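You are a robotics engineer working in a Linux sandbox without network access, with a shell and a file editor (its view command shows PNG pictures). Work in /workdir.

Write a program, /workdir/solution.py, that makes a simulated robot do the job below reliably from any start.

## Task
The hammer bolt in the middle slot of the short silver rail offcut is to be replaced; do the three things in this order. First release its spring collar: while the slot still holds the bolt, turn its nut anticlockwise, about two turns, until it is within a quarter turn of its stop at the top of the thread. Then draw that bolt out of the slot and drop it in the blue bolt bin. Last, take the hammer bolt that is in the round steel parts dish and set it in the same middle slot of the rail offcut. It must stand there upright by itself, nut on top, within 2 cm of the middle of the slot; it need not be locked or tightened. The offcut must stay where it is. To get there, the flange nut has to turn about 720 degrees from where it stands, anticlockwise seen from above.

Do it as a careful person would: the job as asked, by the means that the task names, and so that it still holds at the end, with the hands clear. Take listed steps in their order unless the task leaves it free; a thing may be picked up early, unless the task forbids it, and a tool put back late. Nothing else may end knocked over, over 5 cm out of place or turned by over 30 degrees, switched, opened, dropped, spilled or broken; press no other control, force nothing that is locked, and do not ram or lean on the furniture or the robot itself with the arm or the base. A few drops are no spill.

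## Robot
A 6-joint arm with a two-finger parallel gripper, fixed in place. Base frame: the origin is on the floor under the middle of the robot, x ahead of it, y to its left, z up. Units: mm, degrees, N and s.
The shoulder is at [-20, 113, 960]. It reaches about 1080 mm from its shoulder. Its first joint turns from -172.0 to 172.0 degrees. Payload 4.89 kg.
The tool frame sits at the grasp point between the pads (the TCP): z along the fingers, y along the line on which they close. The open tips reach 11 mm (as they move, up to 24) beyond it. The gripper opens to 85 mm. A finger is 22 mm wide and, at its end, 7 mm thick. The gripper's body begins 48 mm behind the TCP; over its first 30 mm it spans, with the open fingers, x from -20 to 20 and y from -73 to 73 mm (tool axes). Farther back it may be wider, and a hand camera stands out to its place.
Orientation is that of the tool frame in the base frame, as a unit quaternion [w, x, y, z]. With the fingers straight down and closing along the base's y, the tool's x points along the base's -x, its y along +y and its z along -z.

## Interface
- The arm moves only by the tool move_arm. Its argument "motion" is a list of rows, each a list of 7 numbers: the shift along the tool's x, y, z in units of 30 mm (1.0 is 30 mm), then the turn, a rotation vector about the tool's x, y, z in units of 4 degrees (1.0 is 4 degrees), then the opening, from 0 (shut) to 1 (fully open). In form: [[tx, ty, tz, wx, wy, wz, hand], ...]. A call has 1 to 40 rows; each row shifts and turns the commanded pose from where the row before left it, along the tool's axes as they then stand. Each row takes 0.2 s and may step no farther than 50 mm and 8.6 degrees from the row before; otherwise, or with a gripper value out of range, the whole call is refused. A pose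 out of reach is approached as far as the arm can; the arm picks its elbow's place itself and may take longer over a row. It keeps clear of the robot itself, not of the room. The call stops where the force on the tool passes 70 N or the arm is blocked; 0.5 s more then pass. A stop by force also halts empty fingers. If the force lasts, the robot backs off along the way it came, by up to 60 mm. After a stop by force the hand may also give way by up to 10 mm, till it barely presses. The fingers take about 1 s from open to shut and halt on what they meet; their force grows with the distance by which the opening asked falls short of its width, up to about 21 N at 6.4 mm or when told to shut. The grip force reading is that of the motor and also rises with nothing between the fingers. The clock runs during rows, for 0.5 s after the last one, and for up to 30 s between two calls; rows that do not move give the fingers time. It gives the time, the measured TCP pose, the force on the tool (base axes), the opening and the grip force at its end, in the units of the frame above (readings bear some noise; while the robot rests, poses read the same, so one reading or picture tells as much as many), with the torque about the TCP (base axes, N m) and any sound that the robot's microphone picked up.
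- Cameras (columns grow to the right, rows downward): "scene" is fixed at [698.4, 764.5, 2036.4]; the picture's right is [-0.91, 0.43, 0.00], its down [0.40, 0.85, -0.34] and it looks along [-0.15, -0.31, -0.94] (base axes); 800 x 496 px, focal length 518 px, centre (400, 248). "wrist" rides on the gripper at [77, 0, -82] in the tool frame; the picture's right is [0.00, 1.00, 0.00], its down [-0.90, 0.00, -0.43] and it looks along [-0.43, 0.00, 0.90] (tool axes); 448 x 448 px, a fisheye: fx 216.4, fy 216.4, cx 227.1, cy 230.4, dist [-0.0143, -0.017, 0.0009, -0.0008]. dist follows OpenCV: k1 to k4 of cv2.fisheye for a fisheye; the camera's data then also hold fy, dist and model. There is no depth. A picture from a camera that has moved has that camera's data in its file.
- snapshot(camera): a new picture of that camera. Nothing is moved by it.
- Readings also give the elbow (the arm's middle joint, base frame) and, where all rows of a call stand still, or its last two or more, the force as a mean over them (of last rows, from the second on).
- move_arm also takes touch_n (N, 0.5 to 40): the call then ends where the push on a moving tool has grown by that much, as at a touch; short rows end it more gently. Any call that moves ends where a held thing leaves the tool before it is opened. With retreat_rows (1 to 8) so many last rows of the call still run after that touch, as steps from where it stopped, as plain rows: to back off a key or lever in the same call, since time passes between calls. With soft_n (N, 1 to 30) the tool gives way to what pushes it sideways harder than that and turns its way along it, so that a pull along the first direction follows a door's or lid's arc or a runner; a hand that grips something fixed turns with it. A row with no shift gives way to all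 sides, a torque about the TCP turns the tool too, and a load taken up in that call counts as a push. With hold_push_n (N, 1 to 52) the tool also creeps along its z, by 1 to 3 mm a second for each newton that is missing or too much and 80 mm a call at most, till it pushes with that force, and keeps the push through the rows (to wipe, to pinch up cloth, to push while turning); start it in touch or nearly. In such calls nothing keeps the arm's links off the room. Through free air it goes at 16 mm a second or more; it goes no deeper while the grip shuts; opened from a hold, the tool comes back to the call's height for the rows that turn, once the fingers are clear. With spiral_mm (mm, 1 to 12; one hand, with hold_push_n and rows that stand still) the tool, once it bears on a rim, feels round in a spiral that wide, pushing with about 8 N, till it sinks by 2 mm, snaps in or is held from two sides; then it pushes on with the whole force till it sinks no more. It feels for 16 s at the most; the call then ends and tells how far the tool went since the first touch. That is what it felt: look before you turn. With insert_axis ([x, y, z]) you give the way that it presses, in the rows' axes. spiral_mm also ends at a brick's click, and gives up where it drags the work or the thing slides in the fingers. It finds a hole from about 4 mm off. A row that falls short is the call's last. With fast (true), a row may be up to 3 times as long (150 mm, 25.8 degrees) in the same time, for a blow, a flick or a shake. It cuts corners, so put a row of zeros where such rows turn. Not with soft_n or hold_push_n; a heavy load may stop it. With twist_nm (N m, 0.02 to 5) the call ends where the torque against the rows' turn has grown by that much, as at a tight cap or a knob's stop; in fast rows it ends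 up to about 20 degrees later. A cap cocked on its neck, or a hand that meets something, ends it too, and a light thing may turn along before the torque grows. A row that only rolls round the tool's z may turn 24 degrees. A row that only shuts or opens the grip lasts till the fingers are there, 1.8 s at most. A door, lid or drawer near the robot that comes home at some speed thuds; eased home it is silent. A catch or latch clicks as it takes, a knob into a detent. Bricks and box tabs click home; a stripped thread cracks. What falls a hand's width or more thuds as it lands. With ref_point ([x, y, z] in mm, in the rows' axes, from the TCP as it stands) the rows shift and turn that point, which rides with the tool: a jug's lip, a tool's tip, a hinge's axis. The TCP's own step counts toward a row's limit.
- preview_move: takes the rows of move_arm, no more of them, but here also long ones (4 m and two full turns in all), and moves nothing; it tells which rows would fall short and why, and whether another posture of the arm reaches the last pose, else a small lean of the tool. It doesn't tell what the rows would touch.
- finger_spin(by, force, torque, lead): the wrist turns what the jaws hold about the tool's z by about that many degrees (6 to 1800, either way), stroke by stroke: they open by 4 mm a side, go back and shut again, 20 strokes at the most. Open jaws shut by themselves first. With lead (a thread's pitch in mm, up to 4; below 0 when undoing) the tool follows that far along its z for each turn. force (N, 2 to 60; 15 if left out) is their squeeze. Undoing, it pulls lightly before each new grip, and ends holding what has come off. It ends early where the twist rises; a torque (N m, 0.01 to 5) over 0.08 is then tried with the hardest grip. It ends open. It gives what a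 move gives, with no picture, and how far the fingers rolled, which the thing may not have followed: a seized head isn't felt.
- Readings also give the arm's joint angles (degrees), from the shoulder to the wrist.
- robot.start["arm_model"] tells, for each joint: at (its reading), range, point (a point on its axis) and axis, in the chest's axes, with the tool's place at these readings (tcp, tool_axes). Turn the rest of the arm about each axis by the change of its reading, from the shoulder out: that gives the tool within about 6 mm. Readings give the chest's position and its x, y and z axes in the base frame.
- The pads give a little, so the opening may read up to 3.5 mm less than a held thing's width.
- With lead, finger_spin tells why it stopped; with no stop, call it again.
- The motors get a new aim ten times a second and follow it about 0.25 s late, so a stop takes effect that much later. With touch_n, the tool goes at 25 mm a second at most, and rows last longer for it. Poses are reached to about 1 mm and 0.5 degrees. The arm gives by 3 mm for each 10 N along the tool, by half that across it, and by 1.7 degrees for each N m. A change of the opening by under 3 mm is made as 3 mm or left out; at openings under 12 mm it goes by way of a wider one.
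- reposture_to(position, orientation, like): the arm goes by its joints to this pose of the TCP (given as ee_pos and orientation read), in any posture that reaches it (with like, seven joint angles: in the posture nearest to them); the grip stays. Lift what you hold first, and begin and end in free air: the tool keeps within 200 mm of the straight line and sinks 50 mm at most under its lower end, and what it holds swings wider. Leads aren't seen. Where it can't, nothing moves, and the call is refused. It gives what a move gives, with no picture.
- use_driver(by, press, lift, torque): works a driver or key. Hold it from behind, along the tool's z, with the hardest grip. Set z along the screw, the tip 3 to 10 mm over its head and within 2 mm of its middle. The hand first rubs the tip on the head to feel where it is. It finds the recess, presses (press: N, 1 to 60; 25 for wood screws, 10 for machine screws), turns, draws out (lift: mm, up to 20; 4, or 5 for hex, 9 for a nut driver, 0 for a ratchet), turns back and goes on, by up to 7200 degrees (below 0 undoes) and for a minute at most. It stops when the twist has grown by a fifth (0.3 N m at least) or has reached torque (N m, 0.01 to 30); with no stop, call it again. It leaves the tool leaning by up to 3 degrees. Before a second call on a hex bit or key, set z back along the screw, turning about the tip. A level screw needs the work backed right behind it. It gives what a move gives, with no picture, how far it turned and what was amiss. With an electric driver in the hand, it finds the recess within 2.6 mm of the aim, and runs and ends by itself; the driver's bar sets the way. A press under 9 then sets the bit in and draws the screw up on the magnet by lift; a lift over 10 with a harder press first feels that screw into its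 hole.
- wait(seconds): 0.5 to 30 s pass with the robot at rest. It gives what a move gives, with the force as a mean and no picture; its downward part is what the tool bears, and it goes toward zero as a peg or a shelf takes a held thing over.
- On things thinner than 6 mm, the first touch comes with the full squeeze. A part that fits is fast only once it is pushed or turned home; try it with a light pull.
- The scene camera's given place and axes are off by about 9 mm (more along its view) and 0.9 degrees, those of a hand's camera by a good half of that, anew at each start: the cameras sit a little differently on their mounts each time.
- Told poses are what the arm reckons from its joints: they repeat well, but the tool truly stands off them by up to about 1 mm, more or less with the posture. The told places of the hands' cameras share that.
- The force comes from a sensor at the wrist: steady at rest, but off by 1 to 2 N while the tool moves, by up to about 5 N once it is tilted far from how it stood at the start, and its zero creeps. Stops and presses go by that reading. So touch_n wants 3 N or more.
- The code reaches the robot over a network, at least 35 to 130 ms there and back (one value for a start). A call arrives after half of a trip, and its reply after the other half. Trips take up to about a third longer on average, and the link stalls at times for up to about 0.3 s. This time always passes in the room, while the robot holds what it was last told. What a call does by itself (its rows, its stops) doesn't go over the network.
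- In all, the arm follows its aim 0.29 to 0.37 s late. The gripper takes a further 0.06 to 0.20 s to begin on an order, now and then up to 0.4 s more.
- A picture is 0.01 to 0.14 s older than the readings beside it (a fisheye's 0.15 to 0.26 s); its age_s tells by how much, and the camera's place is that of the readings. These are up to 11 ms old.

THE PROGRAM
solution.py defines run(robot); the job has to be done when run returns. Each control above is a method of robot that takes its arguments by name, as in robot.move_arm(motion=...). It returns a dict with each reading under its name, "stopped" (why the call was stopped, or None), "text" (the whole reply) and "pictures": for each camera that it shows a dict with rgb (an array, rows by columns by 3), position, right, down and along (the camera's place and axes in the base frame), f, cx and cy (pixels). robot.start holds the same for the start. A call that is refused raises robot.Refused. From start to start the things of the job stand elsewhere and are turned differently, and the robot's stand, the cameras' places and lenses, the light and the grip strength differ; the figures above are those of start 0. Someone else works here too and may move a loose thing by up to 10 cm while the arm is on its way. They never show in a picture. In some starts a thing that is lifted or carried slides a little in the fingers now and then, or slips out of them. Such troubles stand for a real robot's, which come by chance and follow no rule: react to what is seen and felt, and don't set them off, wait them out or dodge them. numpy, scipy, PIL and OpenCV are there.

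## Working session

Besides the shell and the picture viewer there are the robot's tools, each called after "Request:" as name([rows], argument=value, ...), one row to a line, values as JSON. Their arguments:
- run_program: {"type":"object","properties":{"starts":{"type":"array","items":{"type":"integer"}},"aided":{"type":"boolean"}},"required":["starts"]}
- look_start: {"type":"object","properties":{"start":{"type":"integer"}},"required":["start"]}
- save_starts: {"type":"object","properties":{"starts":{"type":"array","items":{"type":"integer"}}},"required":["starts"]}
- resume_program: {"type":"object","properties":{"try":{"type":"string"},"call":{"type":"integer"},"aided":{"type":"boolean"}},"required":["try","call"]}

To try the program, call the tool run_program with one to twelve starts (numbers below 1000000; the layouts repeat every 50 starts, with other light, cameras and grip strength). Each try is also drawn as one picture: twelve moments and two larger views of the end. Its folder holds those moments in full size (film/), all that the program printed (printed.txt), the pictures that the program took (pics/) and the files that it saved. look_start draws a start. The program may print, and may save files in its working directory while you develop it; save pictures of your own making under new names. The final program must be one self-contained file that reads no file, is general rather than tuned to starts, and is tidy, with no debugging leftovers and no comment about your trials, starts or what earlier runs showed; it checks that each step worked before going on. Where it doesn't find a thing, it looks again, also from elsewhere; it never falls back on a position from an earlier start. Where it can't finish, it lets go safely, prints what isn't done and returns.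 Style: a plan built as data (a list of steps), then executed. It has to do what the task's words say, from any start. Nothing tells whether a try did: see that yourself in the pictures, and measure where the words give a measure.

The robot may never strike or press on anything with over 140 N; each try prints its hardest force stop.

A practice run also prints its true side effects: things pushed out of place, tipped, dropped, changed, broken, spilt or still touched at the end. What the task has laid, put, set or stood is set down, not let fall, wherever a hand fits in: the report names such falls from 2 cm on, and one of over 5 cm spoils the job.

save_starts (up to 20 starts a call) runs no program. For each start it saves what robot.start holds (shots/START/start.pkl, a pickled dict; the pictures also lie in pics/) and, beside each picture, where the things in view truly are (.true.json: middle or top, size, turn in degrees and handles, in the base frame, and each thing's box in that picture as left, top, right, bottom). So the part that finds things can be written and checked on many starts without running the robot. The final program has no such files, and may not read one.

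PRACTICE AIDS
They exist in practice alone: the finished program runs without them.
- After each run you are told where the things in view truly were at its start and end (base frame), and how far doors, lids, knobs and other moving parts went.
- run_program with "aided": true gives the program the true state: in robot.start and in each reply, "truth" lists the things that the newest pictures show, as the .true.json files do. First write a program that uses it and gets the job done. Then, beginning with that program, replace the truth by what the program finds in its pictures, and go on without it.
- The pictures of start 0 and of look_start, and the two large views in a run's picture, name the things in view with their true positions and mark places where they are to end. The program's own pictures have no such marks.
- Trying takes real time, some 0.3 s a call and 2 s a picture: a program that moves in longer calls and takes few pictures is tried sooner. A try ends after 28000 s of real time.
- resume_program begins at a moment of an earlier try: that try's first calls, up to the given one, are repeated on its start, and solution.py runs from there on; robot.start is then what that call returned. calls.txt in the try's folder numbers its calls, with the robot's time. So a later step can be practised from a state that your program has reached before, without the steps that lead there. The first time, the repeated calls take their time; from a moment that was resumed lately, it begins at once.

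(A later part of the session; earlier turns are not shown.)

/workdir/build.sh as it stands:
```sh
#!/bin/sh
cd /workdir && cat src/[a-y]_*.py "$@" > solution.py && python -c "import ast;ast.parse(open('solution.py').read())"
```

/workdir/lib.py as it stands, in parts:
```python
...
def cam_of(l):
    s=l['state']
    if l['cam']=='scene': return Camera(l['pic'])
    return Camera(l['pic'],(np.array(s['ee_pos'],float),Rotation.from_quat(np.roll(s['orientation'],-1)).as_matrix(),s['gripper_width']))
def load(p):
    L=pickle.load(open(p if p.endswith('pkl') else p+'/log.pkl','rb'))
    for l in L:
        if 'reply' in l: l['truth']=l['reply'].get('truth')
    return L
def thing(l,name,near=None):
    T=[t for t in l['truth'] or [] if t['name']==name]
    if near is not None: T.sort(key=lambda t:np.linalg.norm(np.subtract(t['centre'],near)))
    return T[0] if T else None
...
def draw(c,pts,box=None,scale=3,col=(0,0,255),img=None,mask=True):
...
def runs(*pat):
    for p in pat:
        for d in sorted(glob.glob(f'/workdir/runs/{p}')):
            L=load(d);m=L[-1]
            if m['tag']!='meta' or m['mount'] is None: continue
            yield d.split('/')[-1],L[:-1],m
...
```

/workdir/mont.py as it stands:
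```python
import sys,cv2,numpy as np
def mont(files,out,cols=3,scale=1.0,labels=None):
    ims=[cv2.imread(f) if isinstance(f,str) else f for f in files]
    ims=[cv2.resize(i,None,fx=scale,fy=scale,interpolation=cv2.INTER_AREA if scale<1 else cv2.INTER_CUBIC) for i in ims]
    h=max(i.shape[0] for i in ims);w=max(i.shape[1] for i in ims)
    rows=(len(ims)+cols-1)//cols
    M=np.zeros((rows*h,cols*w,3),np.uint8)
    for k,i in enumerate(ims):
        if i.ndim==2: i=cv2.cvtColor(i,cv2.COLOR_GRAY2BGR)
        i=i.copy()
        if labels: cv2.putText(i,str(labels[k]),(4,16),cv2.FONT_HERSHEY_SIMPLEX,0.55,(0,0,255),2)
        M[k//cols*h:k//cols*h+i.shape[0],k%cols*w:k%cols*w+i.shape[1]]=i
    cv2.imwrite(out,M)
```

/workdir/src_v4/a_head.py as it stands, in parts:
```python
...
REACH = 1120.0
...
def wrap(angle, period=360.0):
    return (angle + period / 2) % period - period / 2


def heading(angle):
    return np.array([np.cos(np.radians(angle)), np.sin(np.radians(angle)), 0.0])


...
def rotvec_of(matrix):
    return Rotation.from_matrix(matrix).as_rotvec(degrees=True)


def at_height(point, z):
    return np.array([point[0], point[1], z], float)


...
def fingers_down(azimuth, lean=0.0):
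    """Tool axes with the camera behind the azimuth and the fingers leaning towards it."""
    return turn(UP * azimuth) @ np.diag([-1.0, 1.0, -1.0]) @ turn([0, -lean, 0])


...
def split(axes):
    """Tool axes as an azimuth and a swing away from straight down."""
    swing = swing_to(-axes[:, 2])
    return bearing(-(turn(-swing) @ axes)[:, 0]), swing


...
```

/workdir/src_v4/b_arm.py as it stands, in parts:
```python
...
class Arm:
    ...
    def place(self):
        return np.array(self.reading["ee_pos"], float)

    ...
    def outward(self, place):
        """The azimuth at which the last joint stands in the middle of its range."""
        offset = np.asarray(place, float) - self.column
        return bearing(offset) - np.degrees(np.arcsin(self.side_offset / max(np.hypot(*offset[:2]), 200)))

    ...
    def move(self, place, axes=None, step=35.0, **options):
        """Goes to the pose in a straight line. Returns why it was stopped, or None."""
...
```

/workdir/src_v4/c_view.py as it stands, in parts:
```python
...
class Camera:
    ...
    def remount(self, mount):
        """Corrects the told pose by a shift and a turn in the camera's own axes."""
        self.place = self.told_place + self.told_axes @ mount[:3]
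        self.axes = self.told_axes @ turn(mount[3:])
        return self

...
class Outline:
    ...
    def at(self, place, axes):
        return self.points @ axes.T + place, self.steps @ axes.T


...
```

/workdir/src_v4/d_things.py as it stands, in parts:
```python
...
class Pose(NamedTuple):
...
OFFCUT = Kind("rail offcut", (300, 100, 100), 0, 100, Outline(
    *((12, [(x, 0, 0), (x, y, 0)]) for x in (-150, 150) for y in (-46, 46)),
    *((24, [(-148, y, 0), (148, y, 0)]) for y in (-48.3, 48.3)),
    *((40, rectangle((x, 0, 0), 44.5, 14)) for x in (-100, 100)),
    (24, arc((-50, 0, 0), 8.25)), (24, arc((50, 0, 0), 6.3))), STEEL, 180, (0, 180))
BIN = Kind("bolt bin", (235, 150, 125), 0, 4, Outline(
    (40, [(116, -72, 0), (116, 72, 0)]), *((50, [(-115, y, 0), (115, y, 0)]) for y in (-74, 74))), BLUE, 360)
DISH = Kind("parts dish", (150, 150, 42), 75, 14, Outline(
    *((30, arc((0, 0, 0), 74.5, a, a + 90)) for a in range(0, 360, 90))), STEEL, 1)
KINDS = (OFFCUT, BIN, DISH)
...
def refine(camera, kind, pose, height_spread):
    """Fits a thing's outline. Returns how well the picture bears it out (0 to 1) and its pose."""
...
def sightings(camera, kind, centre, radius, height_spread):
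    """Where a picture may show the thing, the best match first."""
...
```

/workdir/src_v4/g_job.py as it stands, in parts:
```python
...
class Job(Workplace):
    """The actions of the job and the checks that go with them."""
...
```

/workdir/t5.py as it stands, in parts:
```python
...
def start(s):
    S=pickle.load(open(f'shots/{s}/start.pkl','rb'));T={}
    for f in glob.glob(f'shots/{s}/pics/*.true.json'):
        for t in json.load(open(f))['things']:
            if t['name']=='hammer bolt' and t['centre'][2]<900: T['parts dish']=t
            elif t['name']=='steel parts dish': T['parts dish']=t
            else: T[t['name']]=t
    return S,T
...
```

```bash
cd /workdir && cat src/c_view.py src/d_things.py lib.py
```

```text
# ---------------------------------------------------------------- pictures

class Camera:
    """A picture with the lens that took it, and with the hand's pose if it is the wrist's."""

    def __init__(self, picture, hand=None):
        self.lens = picture
        self.told_place = np.array(picture["position"], float)
        self.told_axes = np.column_stack([picture[name] for name in ("right", "down", "along")])
        self.hand = hand
        self.rgb = cv2.GaussianBlur(picture["rgb"].astype(np.float32), (0, 0), 0.6)
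        self.tones = np.log(self.rgb + 25.0)
        self.warmth = self.tones[..., 0] - self.tones[..., 2]
        self.remount(np.zeros(6))

    def remount(self, mount):
        """Corrects the told pose by a shift and a turn in the camera's own axes."""
        self.place = self.told_place + self.told_axes @ mount[:3]
        self.axes = self.told_axes @ turn(mount[3:])
        return self

    def in_tool_axes(self):
        """The same picture, with the tool's axes taking the place of the base frame."""
        (place, axes, width), moved = self.hand, copy.copy(self)
        moved.place, moved.axes = (self.place - place) @ axes, axes.T @ self.axes
        moved.hand = (np.zeros(3), np.eye(3), width)
        return moved

    def project(self, points):
        x, y, z = np.moveaxis((points - self.place) @ self.axes, -1, 0)
        radius = np.hypot(x, y) + 1e-9
        if self.lens.get("model") == "fisheye":
            angle = np.minimum(np.arctan2(radius, z), 1.4)
            scale = angle * np.polyval([*self.lens["dist"][::-1], 1.0], angle ** 2) / radius
        else:
            scale = 1.0 / np.maximum(z, 1.0)
        return np.stack([self.lens["cx"] + self.lens["f"] * scale * x,
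                         self.lens["cy"] + self.lens.get("fy", self.lens["f"]) * scale * y], -1)

    def shows(self, points):
        """Which points lie inside the picture and are not hidden by the hand."""
        pixels, size = self.project(points), np.array(self.rgb.shape[1::-1])
        shown = ((pixels > 2) & (pixels < size - 3)).all(-1)
        if self.hand is not None:
            place, axes, width = self.hand
            shown &= np.linalg.norm(pixels - size / 2, axis=-1) < size[1] / 2 - 10
            eye, rays = (self.place - place) @ axes, (points - self.place) @ axes
            for face in (FINGER_HALF_WIDTH, -FINGER_HALF_WIDTH):
                share = (face - eye[0]) / np.minimum(rays[..., 0], -1e-6)
                y, z = (eye[k] + share * rays[..., k] for k in (1, 2))
                blocked = (z < FINGERTIP + 3) & (abs(y) > width / 2 - 2) | (z < -35)
                shown &= ~(blocked & (share < 1))
        return shown

    @cached_property
    def edges(self):
        return edge_field(self.tones, 1.0)

    def agreement(self, points, steps):
        """For rows of edge points, how much the picture's edges run the same way (-1 to 1)."""
        pixels = self.project(points)
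        along = (self.project(points + steps) - pixels) @ [1, 1j]
        expected = -along ** 2 / (abs(along) ** 2 + 1e-12)
        return (sample(self.edges, pixels) @ [1, -1j] * expected).real * self.shows(points)


def sample(image, pixels):
    pixels = pixels.astype(np.float32)
    return cv2.remap(image, pixels[..., 0], pixels[..., 1], cv2.INTER_LINEAR, borderMode=cv2.BORDER_REPLICATE)


def edge_field(tones, blur):
    """Each pixel's edge as a vector: twice its gradient's angle, and a length of up to 1."""
    down, right = np.gradient(tones, axis=(0, 1))
    field = ((right + 1j * down) ** 2).sum(-1)
    field /= abs(field) + FAINT_EDGE ** 2
    return cv2.GaussianBlur(np.dstack([field.real, field.imag]).astype(np.float32), (0, 0), blur)


class Outline:
    """Points along a thing's edges (count, corners), each with a short step along its edge."""

    def __init__(self, *curves):
        points, steps, labels = [], [], []
        for label, (count, curve) in enumerate(curves):
            curve = np.asarray(curve, float)
            run = np.r_[0, np.cumsum(np.linalg.norm(np.diff(curve, axis=0), axis=1))]
            marks = (np.arange(count) + 0.5) * run[-1] / count
            here, ahead = (np.column_stack([np.interp(marks + lead, run, c) for c in curve.T])
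                           for lead in (-0.2, 0.2))
            points.append((here + ahead) / 2), steps.append(ahead - here), labels.append([label] * count)
        self.points, self.steps, self.labels = map(np.concatenate, (points, steps, labels))

    def at(self, place, axes):
        return self.points @ axes.T + place, self.steps @ axes.T


def arc(centre, radius, first=0.0, last=360.0):
    return np.array(centre) + radius * np.array([heading(a) for a in np.linspace(first, last, 48)])


def rectangle(centre, length, width):
    corners = [(1, 1), (-1, 1), (-1, -1), (1, -1), (1, 1)]
    return np.array(centre) + np.array([(x * length / 2, y * width / 2, 0) for x, y in corners])


def find_edges(camera, points, steps, reach):
    """Looks across each edge point for the nearest strong edge, up to reach pixels away.

    Returns the pixels found, the directions looked along and how distinct each edge is (0 to 1).
    """
    pixels = camera.project(points)
    along = camera.project(points + steps) - pixels
    along /= np.linalg.norm(along, axis=1, keepdims=True) + 1e-9
    across = along[:, ::-1] * [1, -1]
    offsets = np.arange(-reach - 1, reach + 1.1, 0.25)
    lines = pixels[:, None] + offsets[:, None] * across[:, None]
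    profile = sum(sample(camera.tones, lines + side * along[:, None]) for side in (-1, 0, 1)) / 3
    slope = np.linalg.norm(ndimage.gaussian_filter1d(profile, 2.0, axis=1, order=1), axis=2) * 4
    peaks = (slope[:, 1:-1] >= slope[:, :-2]) & (slope[:, 1:-1] > slope[:, 2:]) & (abs(offsets[1:-1]) <= reach)
    strength = np.where(peaks, slope[:, 1:-1] ** 2 / (slope[:, 1:-1] ** 2 + FAINT_EDGE ** 2), 0.0)
    best = np.argmax(strength * np.exp(-0.5 * (offsets[1:-1] / reach) ** 2), axis=1)
    rows = np.arange(len(points))
    before, peak, after = (slope[rows, best + k] for k in range(3))
    shift = offsets[best + 1] + 0.125 * (after - before) / np.maximum(2 * peak - before - after, 1e-6)
    weight = strength[rows, best] * camera.shows(points)
    return pixels + np.where(weight > 0, shift, 0.0)[:, None] * across, across, weight


def fit_edges(arrange, guess, spread, reaches):
    """Adjusts a guess until the edges it predicts lie on the edges in the pictures.

    arrange(values) lists (camera, points, steps); spread is how far each value may be off.
    Returns the values and, for each picture, how well each point is borne out (0 to 1, nan if hidden).
    """
    guess = np.asarray(guess, float)
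    values = guess

    def misses(values, found):
        return [((camera.project(points) - pixels) * across).sum(1)
                for (camera, points, _), (pixels, across, _) in zip(arrange(values), found)]

    for reach in reaches:
        found = [find_edges(*part, reach) for part in arrange(values)]
        distinct = np.concatenate([weight for _, _, weight in found])
        for _ in range(4):
            miss = np.concatenate(misses(values, found))
            slopes = np.column_stack([np.concatenate(misses(values + 0.01 * step, found)) - miss
                                      for step in np.diag(spread)]) / 0.01
            weight = 0.3 * distinct / (1 + (miss / (0.35 * reach)) ** 2)
            normal = slopes.T @ (weight[:, None] * slopes) + np.eye(len(values))
            pull = slopes.T @ (weight * miss) + (values - guess) / spread
            values = values - np.linalg.solve(normal, pull) * spread
    support = [np.where(camera.shows(points), weight * np.exp(-0.5 * miss ** 2), np.nan)
               for (camera, points, _), (_, _, weight), miss in zip(arrange(values), found, misses(values, found))]
    return values, support


# ---------------------------------------------------------------- the things on the bench

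class Kind(NamedTuple):
    """A thing's shape and look. Its own origin is the middle of its top."""
    name: str
    size: tuple             # length, width, height
    rounding: float         # radius of its corners seen from above
    floor: float            # height over the bench of the face that a bolt would rest on
    outline: Outline
    warmth: tuple           # range of log(red / blue)
    period: float           # of the yaws to search
    lookalikes: tuple = (0,)

    @property
    def height(self):
        return self.size[2]

    def beside(self, pose, points):
        """How far the points lie outside the thing seen from above (negative: inside)."""
        over = abs((points - pose.place) @ pose.axes)[..., :2] - np.array(self.size[:2]) / 2 + self.rounding
        return np.linalg.norm(np.maximum(over, 0), axis=-1) + np.minimum(over.max(-1), 0) - self.rounding


class Pose(NamedTuple):
    place: np.ndarray
    yaw: float

    @property
    def axes(self):
        return turn(UP * self.yaw)


STEEL, BLUE = (-0.35, 0.35), (-9.0, -0.3)
OFFCUT = Kind("rail offcut", (300, 100, 100), 0, 100, Outline(
    *((12, [(x, 0, 0), (x, y, 0)]) for x in (-150, 150) for y in (-46, 46)),
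    *((24, [(-148, y, 0), (148, y, 0)]) for y in (-48.3, 48.3)),
    *((40, rectangle((x, 0, 0), 44.5, 14)) for x in (-100, 100)),
    (24, arc((-50, 0, 0), 8.25)), (24, arc((50, 0, 0), 6.3))), STEEL, 180, (0, 180))
BIN = Kind("bolt bin", (235, 150, 125), 0, 4, Outline(
    (40, [(116, -72, 0), (116, 72, 0)]), *((50, [(-115, y, 0), (115, y, 0)]) for y in (-74, 74))), BLUE, 360)
DISH = Kind("parts dish", (150, 150, 42), 75, 14, Outline(
    *((30, arc((0, 0, 0), 74.5, a, a + 90)) for a in range(0, 360, 90))), STEEL, 1)
KINDS = (OFFCUT, BIN, DISH)


def propose(camera, kind, centre, radius, cell=3.0, count=4):
    """The likeliest poses of a thing round a centre, by its edges and colour in a plan view."""
    half = int(np.linalg.norm(kind.outline.points, axis=1).max() / cell) + 2
    ground = plan_view(centre, radius + half * cell, cell)
    pixels, shown = camera.project(ground), camera.shows(ground)
    warmth = sample(camera.warmth, pixels)
    coloured = (shown & (warmth > kind.warmth[0]) & (warmth < kind.warmth[1])).astype(np.float32)
    likely = cv2.blur(coloured, (half, half))[half:-half, half:-half] > 0.3
    if not likely.any():
        return []
    window = tuple(slice(span.min(), span.max() + 2 * half + 1) for span in np.nonzero(likely))
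    ground, pixels, shown, coloured = (layer[window] for layer in (ground, pixels, shown, coloured))
    edges = edge_field(sample(camera.tones, pixels), 0.8) * shown[..., None]
    best, best_yaw = 0.0, 0.0
    for yaw in np.arange(0, kind.period, 4.0):
        points, steps = kind.outline.at(0, turn(UP * yaw))
        cells = np.rint(points[:, :2] / cell).astype(np.int32) + half
        pattern = np.zeros((2 * half + 1,) * 2, complex)
        np.add.at(pattern, (cells[:, 1], cells[:, 0]), -np.exp(2j * np.arctan2(steps[:, 1], steps[:, 0])))
        pattern = (np.dstack([pattern.real, pattern.imag]) / len(cells)).astype(np.float32)
        area = cv2.fillConvexPoly(np.zeros(pattern.shape[:2], np.float32), cv2.convexHull(cells), 1.0)
        score = (cv2.matchTemplate(edges, pattern, cv2.TM_CCORR)
                 * cv2.matchTemplate(coloured, area / area.sum(), cv2.TM_CCORR))
        best, best_yaw = np.maximum(best, score), np.where(score > best, yaw, best_yaw)
    peaks = np.argwhere((best == ndimage.maximum_filter(best, int(40 / cell))) & (best > 0.1))
    peaks = sorted(map(tuple, peaks), key=lambda peak: -best[peak])[:count]
    return [Pose(ground[row + half, col + half], best_yaw[row, col]) for row, col in peaks]


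def refine(camera, kind, pose, height_spread):
    """Fits a thing's outline. Returns how well the picture bears it out (0 to 1) and its pose."""
    def posed(values):
        return Pose(pose.place + values[:3], pose.yaw + values[3])

    def arrange(values):
        fitted = posed(values)
        return [(camera, *kind.outline.at(fitted.place, fitted.axes))]

    values, (support,) = fit_edges(arrange, np.zeros(4), [10, 10, height_spread, 4], (9, 6, 4, 3, 2, 2))
    fitted, labels = posed(values), kind.outline.labels
    edges = np.bincount(labels, np.nan_to_num(support, nan=UNSEEN_SUPPORT)) / np.bincount(labels)
    inside = fitted.place + np.outer([0.3, 0.6, 0.85], kind.outline.points @ fitted.axes.T).reshape(-1, 3)
    warmth = sample(camera.warmth, camera.project(inside[None]))[0][camera.shows(inside)]
    coloured = np.sum((warmth > kind.warmth[0]) & (warmth < kind.warmth[1])) / max(len(warmth), 1)
    return np.exp(np.log(edges + 0.01).mean()) * min(coloured / 0.8, 1.0), fitted


def sightings(camera, kind, centre, radius, height_spread):
    """Where a picture may show the thing, the best match first."""
    found = []
    for pose in propose(camera, kind, centre, radius):
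        ray = (pose.place - camera.place) / (pose.place - camera.place)[2]
        for rise in (-height_spread, 0, height_spread):
            found += [refine(camera, kind, Pose(pose.place + rise * ray, pose.yaw + turned), height_spread)
                      for turned in kind.lookalikes]
    return sorted(found, key=lambda sighting: -sighting[0])


def calibrate(views, top):
    """Finds the wrist camera's mount and the offcut's pose from (camera, sighting) pairs all round it."""
    system = np.vstack([np.column_stack([np.eye(3)[:, :2], -camera.told_axes]) for camera, _ in views])
    seen = np.concatenate([pose.place - UP * top for _, pose in views])
    x, y, *shift = np.linalg.lstsq(system, seen, rcond=None)[0]

    def arrange(values):
        edges = OFFCUT.outline.at(np.r_[values[6:8], top], turn(UP * values[8]))
        return [(camera.remount(values[:6]), *edges) for camera, _ in views]

    fits = [fit_edges(arrange, [*shift, 0, 0, 0, x, y, views[0][1].yaw + turned],
                      [4, 4, 6, 1, 1, 1, 3, 3, 2], (6, 4, 3, 2, 2)) for turned in OFFCUT.lookalikes]
    values, support = max(fits, key=lambda fit: np.nanmean(fit[1]))
    return min(map(np.nanmean, support)), values[:6], Pose(np.r_[values[6:8], top], values[8])
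import pickle,glob,json,time
for _f in sorted(glob.glob('/workdir/src/[a-y]_*.py')): exec(compile(open(_f).read(),_f,'exec'))
from mont import mont
def cam_of(l):
    s=l['state']
    if l['cam']=='scene': return Camera(l['pic'])
    return Camera(l['pic'],(np.array(s['ee_pos'],float),Rotation.from_quat(np.roll(s['orientation'],-1)).as_matrix(),s['gripper_width']))
def load(p):
    L=pickle.load(open(p if p.endswith('pkl') else p+'/log.pkl','rb'))
    for l in L:
        if 'reply' in l: l['truth']=l['reply'].get('truth')
    return L
def thing(l,name,near=None):
    T=[t for t in l['truth'] or [] if t['name']==name]
    if near is not None: T.sort(key=lambda t:np.linalg.norm(np.subtract(t['centre'],near)))
    return T[0] if T else None
def ortho(c,centre,yaw,w,h,res):
    a=(np.arange(int(w/res))+.5)*res-w/2;b=(np.arange(int(h/res))+.5)*res-h/2
    P=np.asarray(centre,float)+a[None,:,None]*heading(yaw)-b[:,None,None]*heading(yaw+90)
    q=c.project(P).astype(np.float32)
    return cv2.remap(c.lens['rgb'],q[...,0],q[...,1],cv2.INTER_CUBIC)[...,::-1].copy()
def draw(c,pts,box=None,scale=3,col=(0,0,255),img=None,mask=True):
    im=c.lens['rgb'][...,::-1]
    x0,y0,x1,y1=box or (0,0,im.shape[1],im.shape[0])
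    if img is None:
        M=np.float32([[scale,0,-x0*scale+(scale-1)/2],[0,scale,-y0*scale+(scale-1)/2]])
        img=cv2.warpAffine(im,M,(int((x1-x0)*scale),int((y1-y0)*scale)),flags=cv2.INTER_CUBIC)
    if pts is not None:
        pts=np.asarray(pts,float)
        for p in c.project(pts[c.shows(pts)] if mask else pts):
            q=(p-[x0,y0])*scale+(scale-1)/2
            cv2.circle(img,(int(round(q[0]*16)),int(round(q[1]*16))),14,col,-1,cv2.LINE_AA,4)
    return img
def box_at(c,p,r):
    q=c.project(np.asarray(p,float)).round().astype(int);return (q[0]-r,q[1]-r,q[0]+r,q[1]+r)
def runs(*pat):
    for p in pat:
        for d in sorted(glob.glob(f'/workdir/runs/{p}')):
            L=load(d);m=L[-1]
            if m['tag']!='meta' or m['mount'] is None: continue
            yield d.split('/')[-1],L[:-1],m
def slope_at(c,P,S):
    px=c.project(P);al=c.project(P+S)-px;al/=np.linalg.norm(al,axis=-1,keepdims=True);n=al[...,::-1]*[1,-1]
    return np.linalg.norm(c.sample(c.tones,px+0.7*n)-c.sample(c.tones,px-0.7*n),axis=-1)/1.4
```

```bash
cd /workdir && cat > t_bin63.py <<'E'
from lib import *
for name,L,m in runs('027_start63'):
    ims=[]
    for i,l in enumerate(L):
        if l['tag'] in('find','drop_in_bin','bolt_in_bin') and l['cam']=='wrist' and 'n' in l and 50<l['n']<83:
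            c=cam_of(l).remount(m['mount'])
            S=sightings(c,BIN,np.array([988,400,975.]),150,1.0)
            print(l['n'],l['tag'],[(round(a,2),p.place.round().tolist(),round(p.yaw)) for a,p in S[:24:3]][:4])
            tp=Pose(np.array([988,400,975.]),-155)
            im=draw(c,BIN.outline.at(tp.place,tp.axes)[0],scale=1.2,col=(0,255,0))
            if S: im=draw(c,BIN.outline.at(S[0][1].place,S[0][1].axes)[0],scale=1.2,img=im)
            ims.append(im)
    cv2.imwrite('v/a.png',np.vstack([np.hstack(ims[:3]),np.hstack([ims[3],ims[4],ims[8]])]))
for name,L,m in runs('027_start75'):
    l=L[0];c=cam_of(l)
    for k in KINDS:
        S=sightings(c,k,np.array([-20,0,850.+k.height]),REACH,9.0)
        print(k.name,[(round(a,2),p.place.round().tolist(),round(p.yaw)) for a,p in S][:8])
        if k is DISH:
            im=draw(c,k.outline.at(S[0][1].place,S[0][1].axes)[0],scale=1.5)
    cv2.imwrite('v/b.png',im)
E
timeout 300 python t_bin63.py
```

```text
52 find [(np.float64(0.55), [951.0, 356.0, 974.0], 115), (np.float64(0.44), [979.0, 394.0, 976.0], 205), (np.float64(0.32), [923.0, 415.0, 974.0], 115), (np.float64(0.05), [854.0, 358.0, 976.0], 180)]
54 find [(np.float64(0.54), [951.0, 355.0, 974.0], 115), (np.float64(0.48), [1021.0, 436.0, 974.0], 206), (np.float64(0.46), [971.0, 411.0, 975.0], 206), (np.float64(0.42), [979.0, 391.0, 976.0], 205)]
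56 drop_in_bin [(np.float64(0.47), [959.0, 351.0, 975.0], 115), (np.float64(0.46), [979.0, 408.0, 974.0], 206), (np.float64(0.31), [938.0, 396.0, 975.0], 115)]
58 find [(np.float64(0.53), [951.0, 354.0, 975.0], 115), (np.float64(0.47), [1020.0, 435.0, 974.0], 206), (np.float64(0.46), [971.0, 410.0, 975.0], 206), (np.float64(0.41), [979.0, 391.0, 976.0], 205)]
60 drop_in_bin [(np.float64(0.47), [959.0, 350.0, 975.0], 115), (np.float64(0.45), [959.0, 350.0, 976.0], 115)]
65 find [(np.float64(0.54), [950.0, 353.0, 976.0], 116), (np.float64(0.53), [999.0, 378.0, 974.0], 116), (np.float64(0.43), [970.0, 411.0, 974.0], 206), (np.float64(0.34), [922.0, 414.0, 974.0], 116)]
67 drop_in_bin [(np.float64(0.46), [958.0, 350.0, 975.0], 116), (np.float64(0.46), [978.0, 407.0, 974.0], 206), (np.float64(0.45), [978.0, 406.0, 975.0], 206), (np.float64(0.42), [945.0, 379.0, 974.0], 296)]
69 find [(np.float64(0.54), [999.0, 378.0, 974.0], 116), (np.float64(0.53), [950.0, 354.0, 974.0], 116), (np.float64(0.47), [1019.0, 434.0, 974.0], 206), (np.float64(0.43), [969.0, 409.0, 976.0], 206)]
71 find [(np.float64(0.56), [998.0, 378.0, 974.0], 116), (np.float64(0.52), [949.0, 353.0, 976.0], 116), (np.float64(0.49), [969.0, 409.0, 976.0], 206), (np.float64(0.48), [1017.0, 434.0, 975.0], 206)]
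73 drop_in_bin [(np.float64(0.81), [986.0, 400.0, 974.0], 296), (np.float64(0.63), [1002.0, 367.0, 975.0], 116), (np.float64(0.5), [1037.0, 389.0, 976.0], 206), (np.float64(0.46), [1021.0, 422.0, 976.0], 206)]
80 find [(np.float64(0.73), [998.0, 377.0, 976.0], 116), (np.float64(0.5), [1117.0, 390.0, 975.0], 2), (np.float64(0.45), [1038.0, 359.0, 976.0], 6), (np.float64(0.43), [949.0, 354.0, 976.0], 116)]
82 bolt_in_bin [(np.float64(0.85), [986.0, 401.0, 974.0], 296), (np.float64(0.67), [1005.0, 360.0, 974.0], 116), (np.float64(0.51), [962.0, 346.0, 976.0], 26), (np.float64(0.43), [1040.0, 383.0, 976.0], 206)]
rail offcut [(np.float64(0.91), [782.0, -214.0, 965.0], 26), (np.float64(0.9), [783.0, -214.0, 964.0], 26), (np.float64(0.88), [783.0, -213.0, 961.0], 26), (np.float64(0.86), [782.0, -214.0, 966.0], 206), (np.float64(0.85), [783.0, -214.0, 964.0], 206), (np.float64(0.83), [783.0, -213.0, 961.0], 206), (np.float64(0.43), [1006.0, -211.0, 963.0], 90), (np.float64(0.41), [1005.0, -211.0, 964.0], 270)]
bolt bin [(np.float64(0.93), [372.0, -591.0, 983.0], 87), (np.float64(0.93), [373.0, -581.0, 986.0], 87), (np.float64(0.9), [371.0, -592.0, 976.0], 87), (np.float64(0.71), [371.0, -631.0, 987.0], 268), (np.float64(0.7), [370.0, -633.0, 982.0], 268), (np.float64(0.68), [369.0, -636.0, 976.0], 268), (np.float64(0.61), [376.0, -506.0, 984.0], 88), (np.float64(0.6), [375.0, -506.0, 980.0], 88)]
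parts dish [(np.float64(0.51), [-41.0, -229.0, 881.0], 0), (np.float64(0.49), [-37.0, -230.0, 889.0], 0), (np.float64(0.47), [128.0, 139.0, 900.0], 0), (np.float64(0.46), [122.0, 145.0, 884.0], 0), (np.float64(0.46), [125.0, 142.0, 892.0], 0), (np.float64(0.46), [-33.0, -232.0, 898.0], 0), (np.float64(0.45), [137.0, -216.0, 904.0], 0), (np.float64(0.43), [133.0, -216.0, 895.0], 0)]
```

View /workdir/v/a.png

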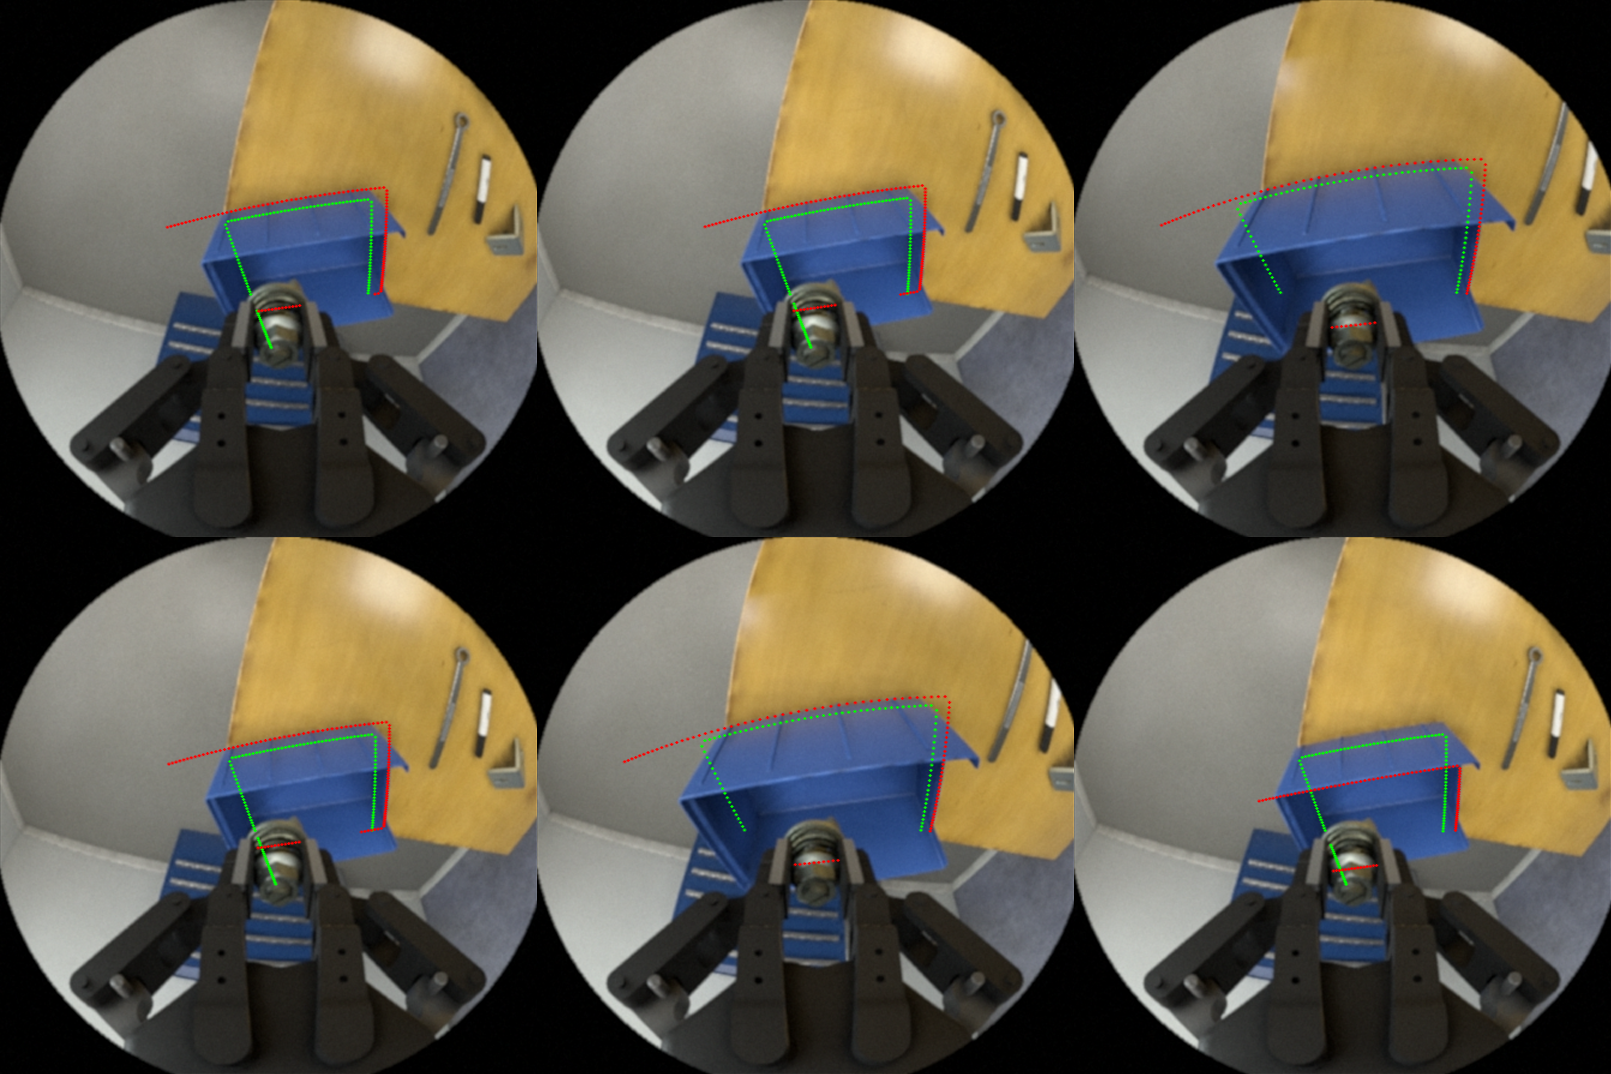

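View /workdir/v/b.png

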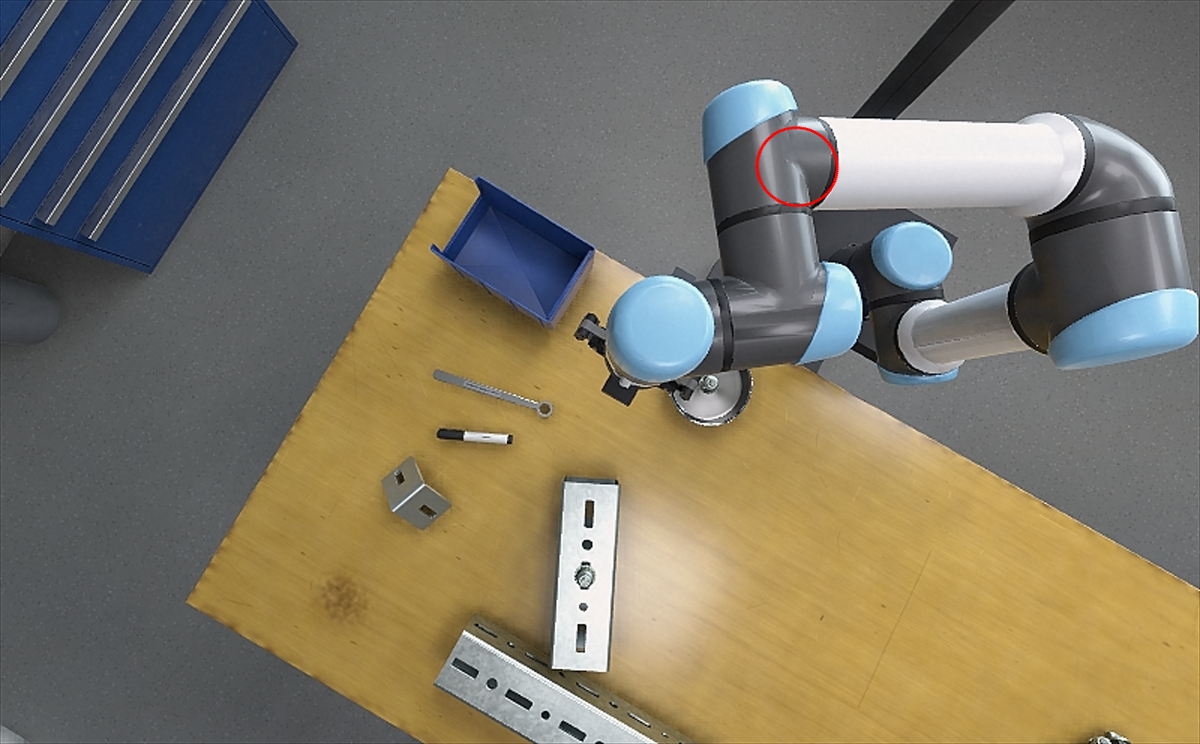

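```bash
cd /workdir && ls runs | wc -l && ls -d runs/*/log.pkl | wc -l && ls shots | tr '\n' ' ' && cat > t_binstat.py <<'E'
from lib import *
import sys
seen=set()
for name,L,m in runs('027_*','02[0-5]_*','01[0-9]_*'):
    st=int(name.split('start')[1])
    if st in seen: continue
    T=next((t for l in L for t in l['truth'] or [] if t['name']=='bolt bin'),None)
    if T is None: continue
    done=False
    for i,l in enumerate(L):
        if l['tag']=='find' and l['cam']=='wrist' and 20<l['state']['gripper_width']<30:
            t=thing(l,'bolt bin') or T
            c=cam_of(l).remount(m['mount'])
            tp=Pose(at_height(t['centre'],975),t['yaw']+90)
            if np.linalg.norm((c.place-tp.place)[:2])>300: continue
            S=sightings(c,BIN,tp.place,150,1.0)
            m0,p0=refine(c,BIN,tp,1.0)
            s0=sightings(cam_of(L[0]),BIN,tp.place,200,9.0)
            e=lambda p:((p.place-tp.place)@tp.axes)[:2].round().astype(int).tolist()+[round(wrap(p.yaw-tp.yaw))]
            m1,p1=refine(c,BIN,Pose(at_height(s0[0][1].place,975),s0[0][1].yaw),1.0) if s0 else (0,tp)
            print(st,'r',round(np.hypot(*tp.place[:2])),'best',round(S[0][0],2),e(S[0][1]),'| true',round(m0,2),e(p0),'| scene',s0 and (round(float(s0[0][0]),2),e(s0[0][1])),'->',round(m1,2),e(p1),flush=True)
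            done=True;break
    if done: seen.add(st)
E
timeout 550 python t_binstat.py
```

```text
107
89
0 1 10 11 12 13 14 15 16 17 18 19 2 20 21 22 23 24 25 26 27 28 29 3 30 31 32 33 34 35 36 37 38 39 4 5 6 7 8 9 63 r 1066 best 0.55 [25, -52, -180] | true 0.4 [0, 3, 1] | scene (0.98, [23, 15, 0]) -> 0.23 [27, 3, 1]
75 r 684 best 0.91 [-1, -1, -1] | true 0.91 [-1, -1, -1] | scene (0.93, [-15, -5, -1]) -> 0.84 [-11, -1, -1]
11 r 1056 best 0.67 [-27, 2, -179] | true 0.46 [-9, 2, 1] | scene (0.93, [15, -6, -1]) -> 0.31 [20, 2, 2]
13 r 1066 best 0.6 [25, 2, -180] | true 0.55 [0, 1, 0] | scene (0.97, [27, 3, 0]) -> 0.37 [26, 1, 0]
15 r 880 best 0.88 [6, 1, 179] | true 0.77 [-1, 1, -1] | scene (0.96, [-1, 9, -1]) -> 0.77 [-1, 1, -1]
16 r 1023 best 0.81 [0, 3, 0] | true 0.81 [0, 3, 0] | scene (0.95, [-7, 10, -180]) -> 0.48 [-2, 3, -180]
18 r 888 best 0.9 [-1, -2, 0] | true 0.89 [-1, -2, 0] | scene (0.9, [-1, -10, -1]) -> 0.89 [-1, -2, 0]
19 r 807 best 0.91 [0, -1, 0] | true 0.91 [0, -1, 0] | scene (0.97, [-11, 9, 1]) -> 0.83 [-11, -1, 0]
20 r 991 best 0.86 [-3, 2, 179] | true 0.75 [4, 2, -1] | scene (0.89, [6, -4, 0]) -> 0.74 [5, 2, -1]
21 r 755 best 0.8 [14, 1, 180] | true 0.74 [1, 1, 0] | scene (0.97, [7, -11, 0]) -> 0.74 [1, 1, 0]
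22 r 972 best 0.9 [0, -1, 1] | true 0.9 [0, -1, 1] | scene (0.96, [-13, 2, 1]) -> 0.87 [-8, -2, 1]
23 r 798 best 0.74 [-1, 1, 0] | true 0.64 [-1, 2, 0] | scene (0.96, [-7, 4, 0]) -> 0.64 [-1, 2, 0]
26 r 1007 best 0.77 [-16, 1, 180] | true 0.67 [-4, 1, 0] | scene (0.94, [-16, 8, 0]) -> 0.68 [-8, 1, 0]
9 r 821 best 0.68 [-1, 2, 0] | true 0.67 [-1, 2, 0] | scene (0.97, [21, -24, -1]) -> 0.12 [22, -18, -2]
2 r 859 best 0.75 [14, 2, -180] | true 0.62 [-6, 2, 0] | scene (0.97, [18, -6, 1]) -> 0.61 [13, 2, 0]
3 r 964 best 0.86 [0, -2, 1] | true 0.83 [0, -2, 1] | scene (0.9, [-5, 7, 1]) -> 0.69 [0, 0, 1]
27 r 594 best 0.81 [-2, 1, 0] | true 0.8 [-2, 1, 1] | scene (0.98, [-3, 14, -1]) -> 0.49 [-1, 5, -2]
28 r 977 best 0.92 [-1, -2, 0] | true 0.91 [-1, -2, 0] | scene (0.99, [7, 14, 0]) -> 0.39 [7, 13, 0]
30 r 833 best 0.79 [13, -1, -180] | true 0.63 [0, -1, 0] | scene (0.95, [3, 4, 0]) -> 0.63 [1, -1, 0]
29 r 798 best 0.82 [13, 1, -180] | true 0.71 [0, 1, 0] | scene (0.94, [-3, 4, 0]) -> 0.72 [0, 1, 0]
31 r 484 best 0.85 [-1, 0, 0] | true 0.83 [-1, 0, 0] | scene (0.9, [13, -11, 179]) -> 0.67 [14, 0, 180]
32 r 832 best 0.66 [-1, 3, 0] | true 0.64 [-1, 3, 0] | scene (0.99, [12, 17, 0]) -> 0.5 [-1, 12, 0]
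33 r 961 best 0.91 [-1, 1, 0] | true 0.9 [-1, 1, 0] | scene (0.97, [13, 5, -1]) -> 0.9 [-1, 1, 0]
34 r 900 best 0.91 [-1, -1, 0] | true 0.9 [-1, -1, 0] | scene (0.92, [-11, -2, 0]) -> 0.85 [-11, -1, 0]
35 r 908 best 0.89 [1, 1, -1] | true 0.88 [1, 1, -1] | scene (0.97, [3, -5, -1]) -> 0.89 [1, 1, -1]
37 r 917 best 0.93 [3, 1, 179] | true 0.89 [1, 1, -1] | scene (0.98, [-5, 12, -1]) -> 0.9 [1, 1, -1]
38 r 871 best 0.88 [0, 3, 0] | true 0.86 [0, 3, 0] | scene (0.9, [12, 20, -180]) -> 0.46 [13, 19, 180]Traceback (most recent call last):
  File "/workdir/t_binstat.py", line 4, in <module>
    for name,L,m in runs('027_*','02[0-5]_*','01[0-9]_*'):
                    ~~~~^^^^^^^^^^^^^^^^^^^^^^^^^^^^^^^^^
  File "/workdir/lib.py", line 39, in runs
    L=load(d);m=L[-1]
  File "/workdir/lib.py", line 9, in load
    L=pickle.load(open(p if p.endswith('pkl') else p+'/log.pkl','rb'))
                  ~~~~^^^^^^^^^^^^^^^^^^^^^^^^^^^^^^^^^^^^^^^^^^^^^^^
FileNotFoundError: [Errno 2] No such file or directory: '/workdir/runs/012_start22/log.pkl'
```

```bash
cd /workdir && cat > t_rng.py <<'E'
from lib import *
rows=[]
for s in range(40):
    T={}
    for f in glob.glob(f'shots/{s}/pics/*.true.json'):
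        d=json.load(open(f)); d=d if isinstance(d,list) else d.get('things',d)
        for t in d: T[t['name']]=t
    st=pickle.load(open(f'shots/{s}/start.pkl','rb'))
    col=np.array(st['arm_model']['point'][0])+st['chest position']
    rows.append([np.array(T[n]['centre'][:2])-col[:2] if n in T else [np.nan]*2 for n in('rail offcut','bolt bin','steel parts dish')]+[np.array(st['ee_pos'][:2])-col[:2]])
R=np.array(rows,float)
print(col)
for i,n in enumerate(('offcut','bin','dish','hand')):
    r=np.hypot(*R[:,i].T);b=np.degrees(np.arctan2(R[:,i,1],R[:,i,0]))
    print(n,'x',np.sort(R[:,i,0])[:5].round(),'r',np.sort(r)[:5].round(),np.sort(r[~np.isnan(r)])[-6:].round(),'b',np.nanmin(b).round(),np.nanmax(b).round(),np.isnan(r).sum())
E
python t_rng.py
sed -i "s#        L=load(d);m=L\[-1\]#        if not os.path.exists(d+'/log.pkl'): continue\n            L=load(d);m=L[-1]#; s#^import pickle,glob#import os,pickle,glob#" lib.py && sed -n 36,44p lib.py
cat > t_dishstat.py <<'E'
from lib import *
seen=set()
for name,L,m in runs('027_*','02[0-5]_*','01[0-9]_*'):
    st=int(name.split('start')[1])
    if st in seen: continue
    out=[]
    for kind,nm in((DISH,'steel parts dish'),(OFFCUT,'rail offcut')):
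      T=next((t for l in L for t in l['truth'] or [] if t['name']==nm),None)
      if T is None: continue
      tp=at_height(T['centre'],850+kind.height)
      for i,l in list(enumerate(L))[::-1]:
        if l['tag']=='find' and l['cam']=='wrist' and np.linalg.norm((l['state']['ee_pos']-tp)[:2])<110:
            c=cam_of(l).remount(m['mount'])
            S=sightings(c,kind,tp,150,1.0)
            if S: out+= [nm[-4:],round(np.hypot(*tp[:2])),round(float(S[0][0]),2),round(np.linalg.norm(S[0][1].place-tp)),'2nd',next((round(float(a),2) for a,p in S if np.linalg.norm(p.place-tp)>30),0)]
            break
    print(st,*out,flush=True);seen.add(st)
E
timeout 500 python t_dishstat.py
```

```text
[ 59.9   0.  959.9]
offcut x [ 65.  88.  90. 131. 134.] r [520. 596. 615. 628. 644.] [817. 818. 842. 846. 855. 935.] b -16.0 84.0 0
bin x [308. 373. 387. 415. 496.] r [422. 429. 496. 551. 653.] [ 938.  951.  954.  970. 1001. 1010.] b -62.0 44.0 0
dish x [360. 360. 380. 410. 430.] r [381. 449. 569. 569. 583.] [381. 449. 569. 569. 583. 602.] b -3.0 51.0 34
hand x [-90. -84. -67. -39.  -1.] r [328. 329. 330. 330. 331.] [460. 472. 479. 481. 482. 511.] b -65.0 101.0 0
def runs(*pat):
    for p in pat:
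        for d in sorted(glob.glob(f'/workdir/runs/{p}')):
            if not os.path.exists(d+'/log.pkl'): continue
            L=load(d);m=L[-1]
            if m['tag']!='meta' or m['mount'] is None: continue
            yield d.split('/')[-1],L[:-1],m
def slope_at(c,P,S):
    px=c.project(P);al=c.project(P+S)-px;al/=np.linalg.norm(al,axis=-1,keepdims=True);n=al[...,::-1]*[1,-1]
63 dish 611 0.85 2 2nd 0.15 fcut 767 0.82 2 2nd 0.31
75 fcut 803 0.79 0 2nd 0.36
11 dish 644 0.92 2 2nd 0.15 fcut 803 0.9 2 2nd 0.24
13 dish 611 0.89 2 2nd 0 fcut 767 0.87 2 2nd 0.34
15 dish 608 0.92 2 2nd 0.36 fcut 803 0.72 1 2nd 0.44
16 dish 608 0.88 2 2nd 0.14 fcut 690 0.78 1 2nd 0.42
18 dish 614 0.86 1 2nd 0.26 fcut 803 0.81 1 2nd 0.16
19 dish 538 0.88 2 2nd 0 fcut 653 0.91 1 2nd 0.42
20 dish 608 0.86 1 2nd 0.14 fcut 839 0.77 1 2nd 0.38
21 dish 575 0.91 1 2nd 0.12 fcut 831 0.82 2 2nd 0.39
22 dish 608 0.86 1 2nd 0.14 fcut 798 0.85 2 2nd 0.33
23 dish 645 0.86 1 2nd 0.28 fcut 694 0.8 2 2nd 0.25
26 dish 608 0.87 1 2nd 0.14 fcut 640 0.85 1 2nd 0.4
9 dish 573 0.85 2 2nd 0.18 fcut 543 0.83 1 2nd 0.4
0 dish 608 0.87 2 2nd 0.14 fcut 815 0.84 1 2nd 0.3
2 dish 608 0.82 2 2nd 0.11 fcut 746 0.78 1 2nd 0.29
3 dish 575 0.82 1 2nd 0.27 fcut 734 0.89 1 2nd 0.39
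27 dish 440 0.91 1 2nd 0.28 fcut 802 0.87 2 2nd 0.32
28 dish 608 0.89 2 2nd 0 fcut 689 0.85 0 2nd 0.28
29 dish 495 0.91 2 2nd 0 fcut 845 0.84 1 2nd 0.36
30 dish 608 0.84 2 2nd 0.2 fcut 638 0.74 0 2nd 0.37
31 dish 475 0.88 2 2nd 0.25 fcut 825 0.9 1 2nd 0.37
32 dish 575 0.89 2 2nd 0.14 fcut 784 0.78 1 2nd 0.39
33 dish 573 0.79 2 2nd 0.1 fcut 748 0.8 2 2nd 0.41
34 dish 644 0.89 2 2nd 0.24 fcut 620 0.8 1 2nd 0.36
35 dish 573 0.86 2 2nd 0.09 fcut 729 0.84 1 2nd 0.35
37 dish 608 0.92 2 2nd 0.15 fcut 778 0.89 1 2nd 0.37
38 dish 644 0.88 3 2nd 0.13 fcut 821 0.88 1 2nd 0.34
24 fcut 864 0.79 2 2nd 0.27
25 fcut 803 0.79 1 2nd 0.29
55 fcut 834 0.93 2 2nd 0.26
62 fcut 857 0.87 2 2nd 0.29
8 fcut 963 0.88 1 2nd 0.33
1 dish 608 0.9 2 2nd 0.18 fcut 840 0.89 1 2nd 0.34
10 dish 456 0.85 2 2nd 0.21 fcut 836 0.83 1 2nd 0.31
12 dish 643 0.91 1 2nd 0.11 fcut 857 0.89 1 2nd 0.35
14 dish 645 0.89 2 2nd 0.17 fcut 910 0.88 2 2nd 0.3
17 dish 573 0.87 2 2nd 0.15 fcut 827 0.74 1 2nd 0.42
36 dish 643 0.92 2 2nd 0.13 fcut 903 0.92 1 2nd 0.35
39 dish 575 0.88 2 2nd 0.2 fcut 859 0.85 2 2nd 0.41
5 dish 643 0.79 2 2nd 0.08 fcut 834 0.8 1 2nd 0.23
7 dish 507 0.89 1 2nd 0 fcut 809 0.91 2 2nd 0.19
```

```bash
cd /workdir && cat > probe_near.py <<'E'
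def run(robot):
    job=Job(robot);arm=job.arm
    print('column',arm.column,arm.side_offset,arm.hand_length,arm.wrist_link)
    for b in (-25,10):
        arm.move(at_height(arm.column+480*heading(b),1150),fingers_down(arm.outward(arm.column+480*heading(b))))
        for z in (920,1080):
          for lean,roll in ((0,0),(20,0),(20,60),(20,-60),(20,120),(20,-120),(0,90),(0,-90)):
            def pose(r):
                p=at_height(arm.column+r*heading(b),z);return p,fingers_down(arm.outward(p)+roll,lean)
            rs=list(range(480,180,-10))
            poses=[(arm.aim,arm.aim_axes)]+[pose(r) for r in rs]
            rows=[[*(a.T@(q-p)/30),*(rotvec_of(a.T@c)/4),0.8] for (p,a),(q,c) in zip(poses,poses[1:])]
            t=robot.preview_move(motion=np.array(rows).tolist())['text']
            import re
            m=re.search(r'row (\d+)',t)
            if m:
                r=rs[int(m.group(1))-1];p,a=pose(r);w=p-arm.hand_length*a[:,2]
                print(b,z,lean,roll,'r',r,'wrist',round(np.hypot(*(w-arm.column)[:2])),t[m.start():m.start()+60].replace('\n',' '))
            else: print(b,z,lean,roll,t[:80])
E
./build.sh probe_near.py
```

```text
(no output)
```

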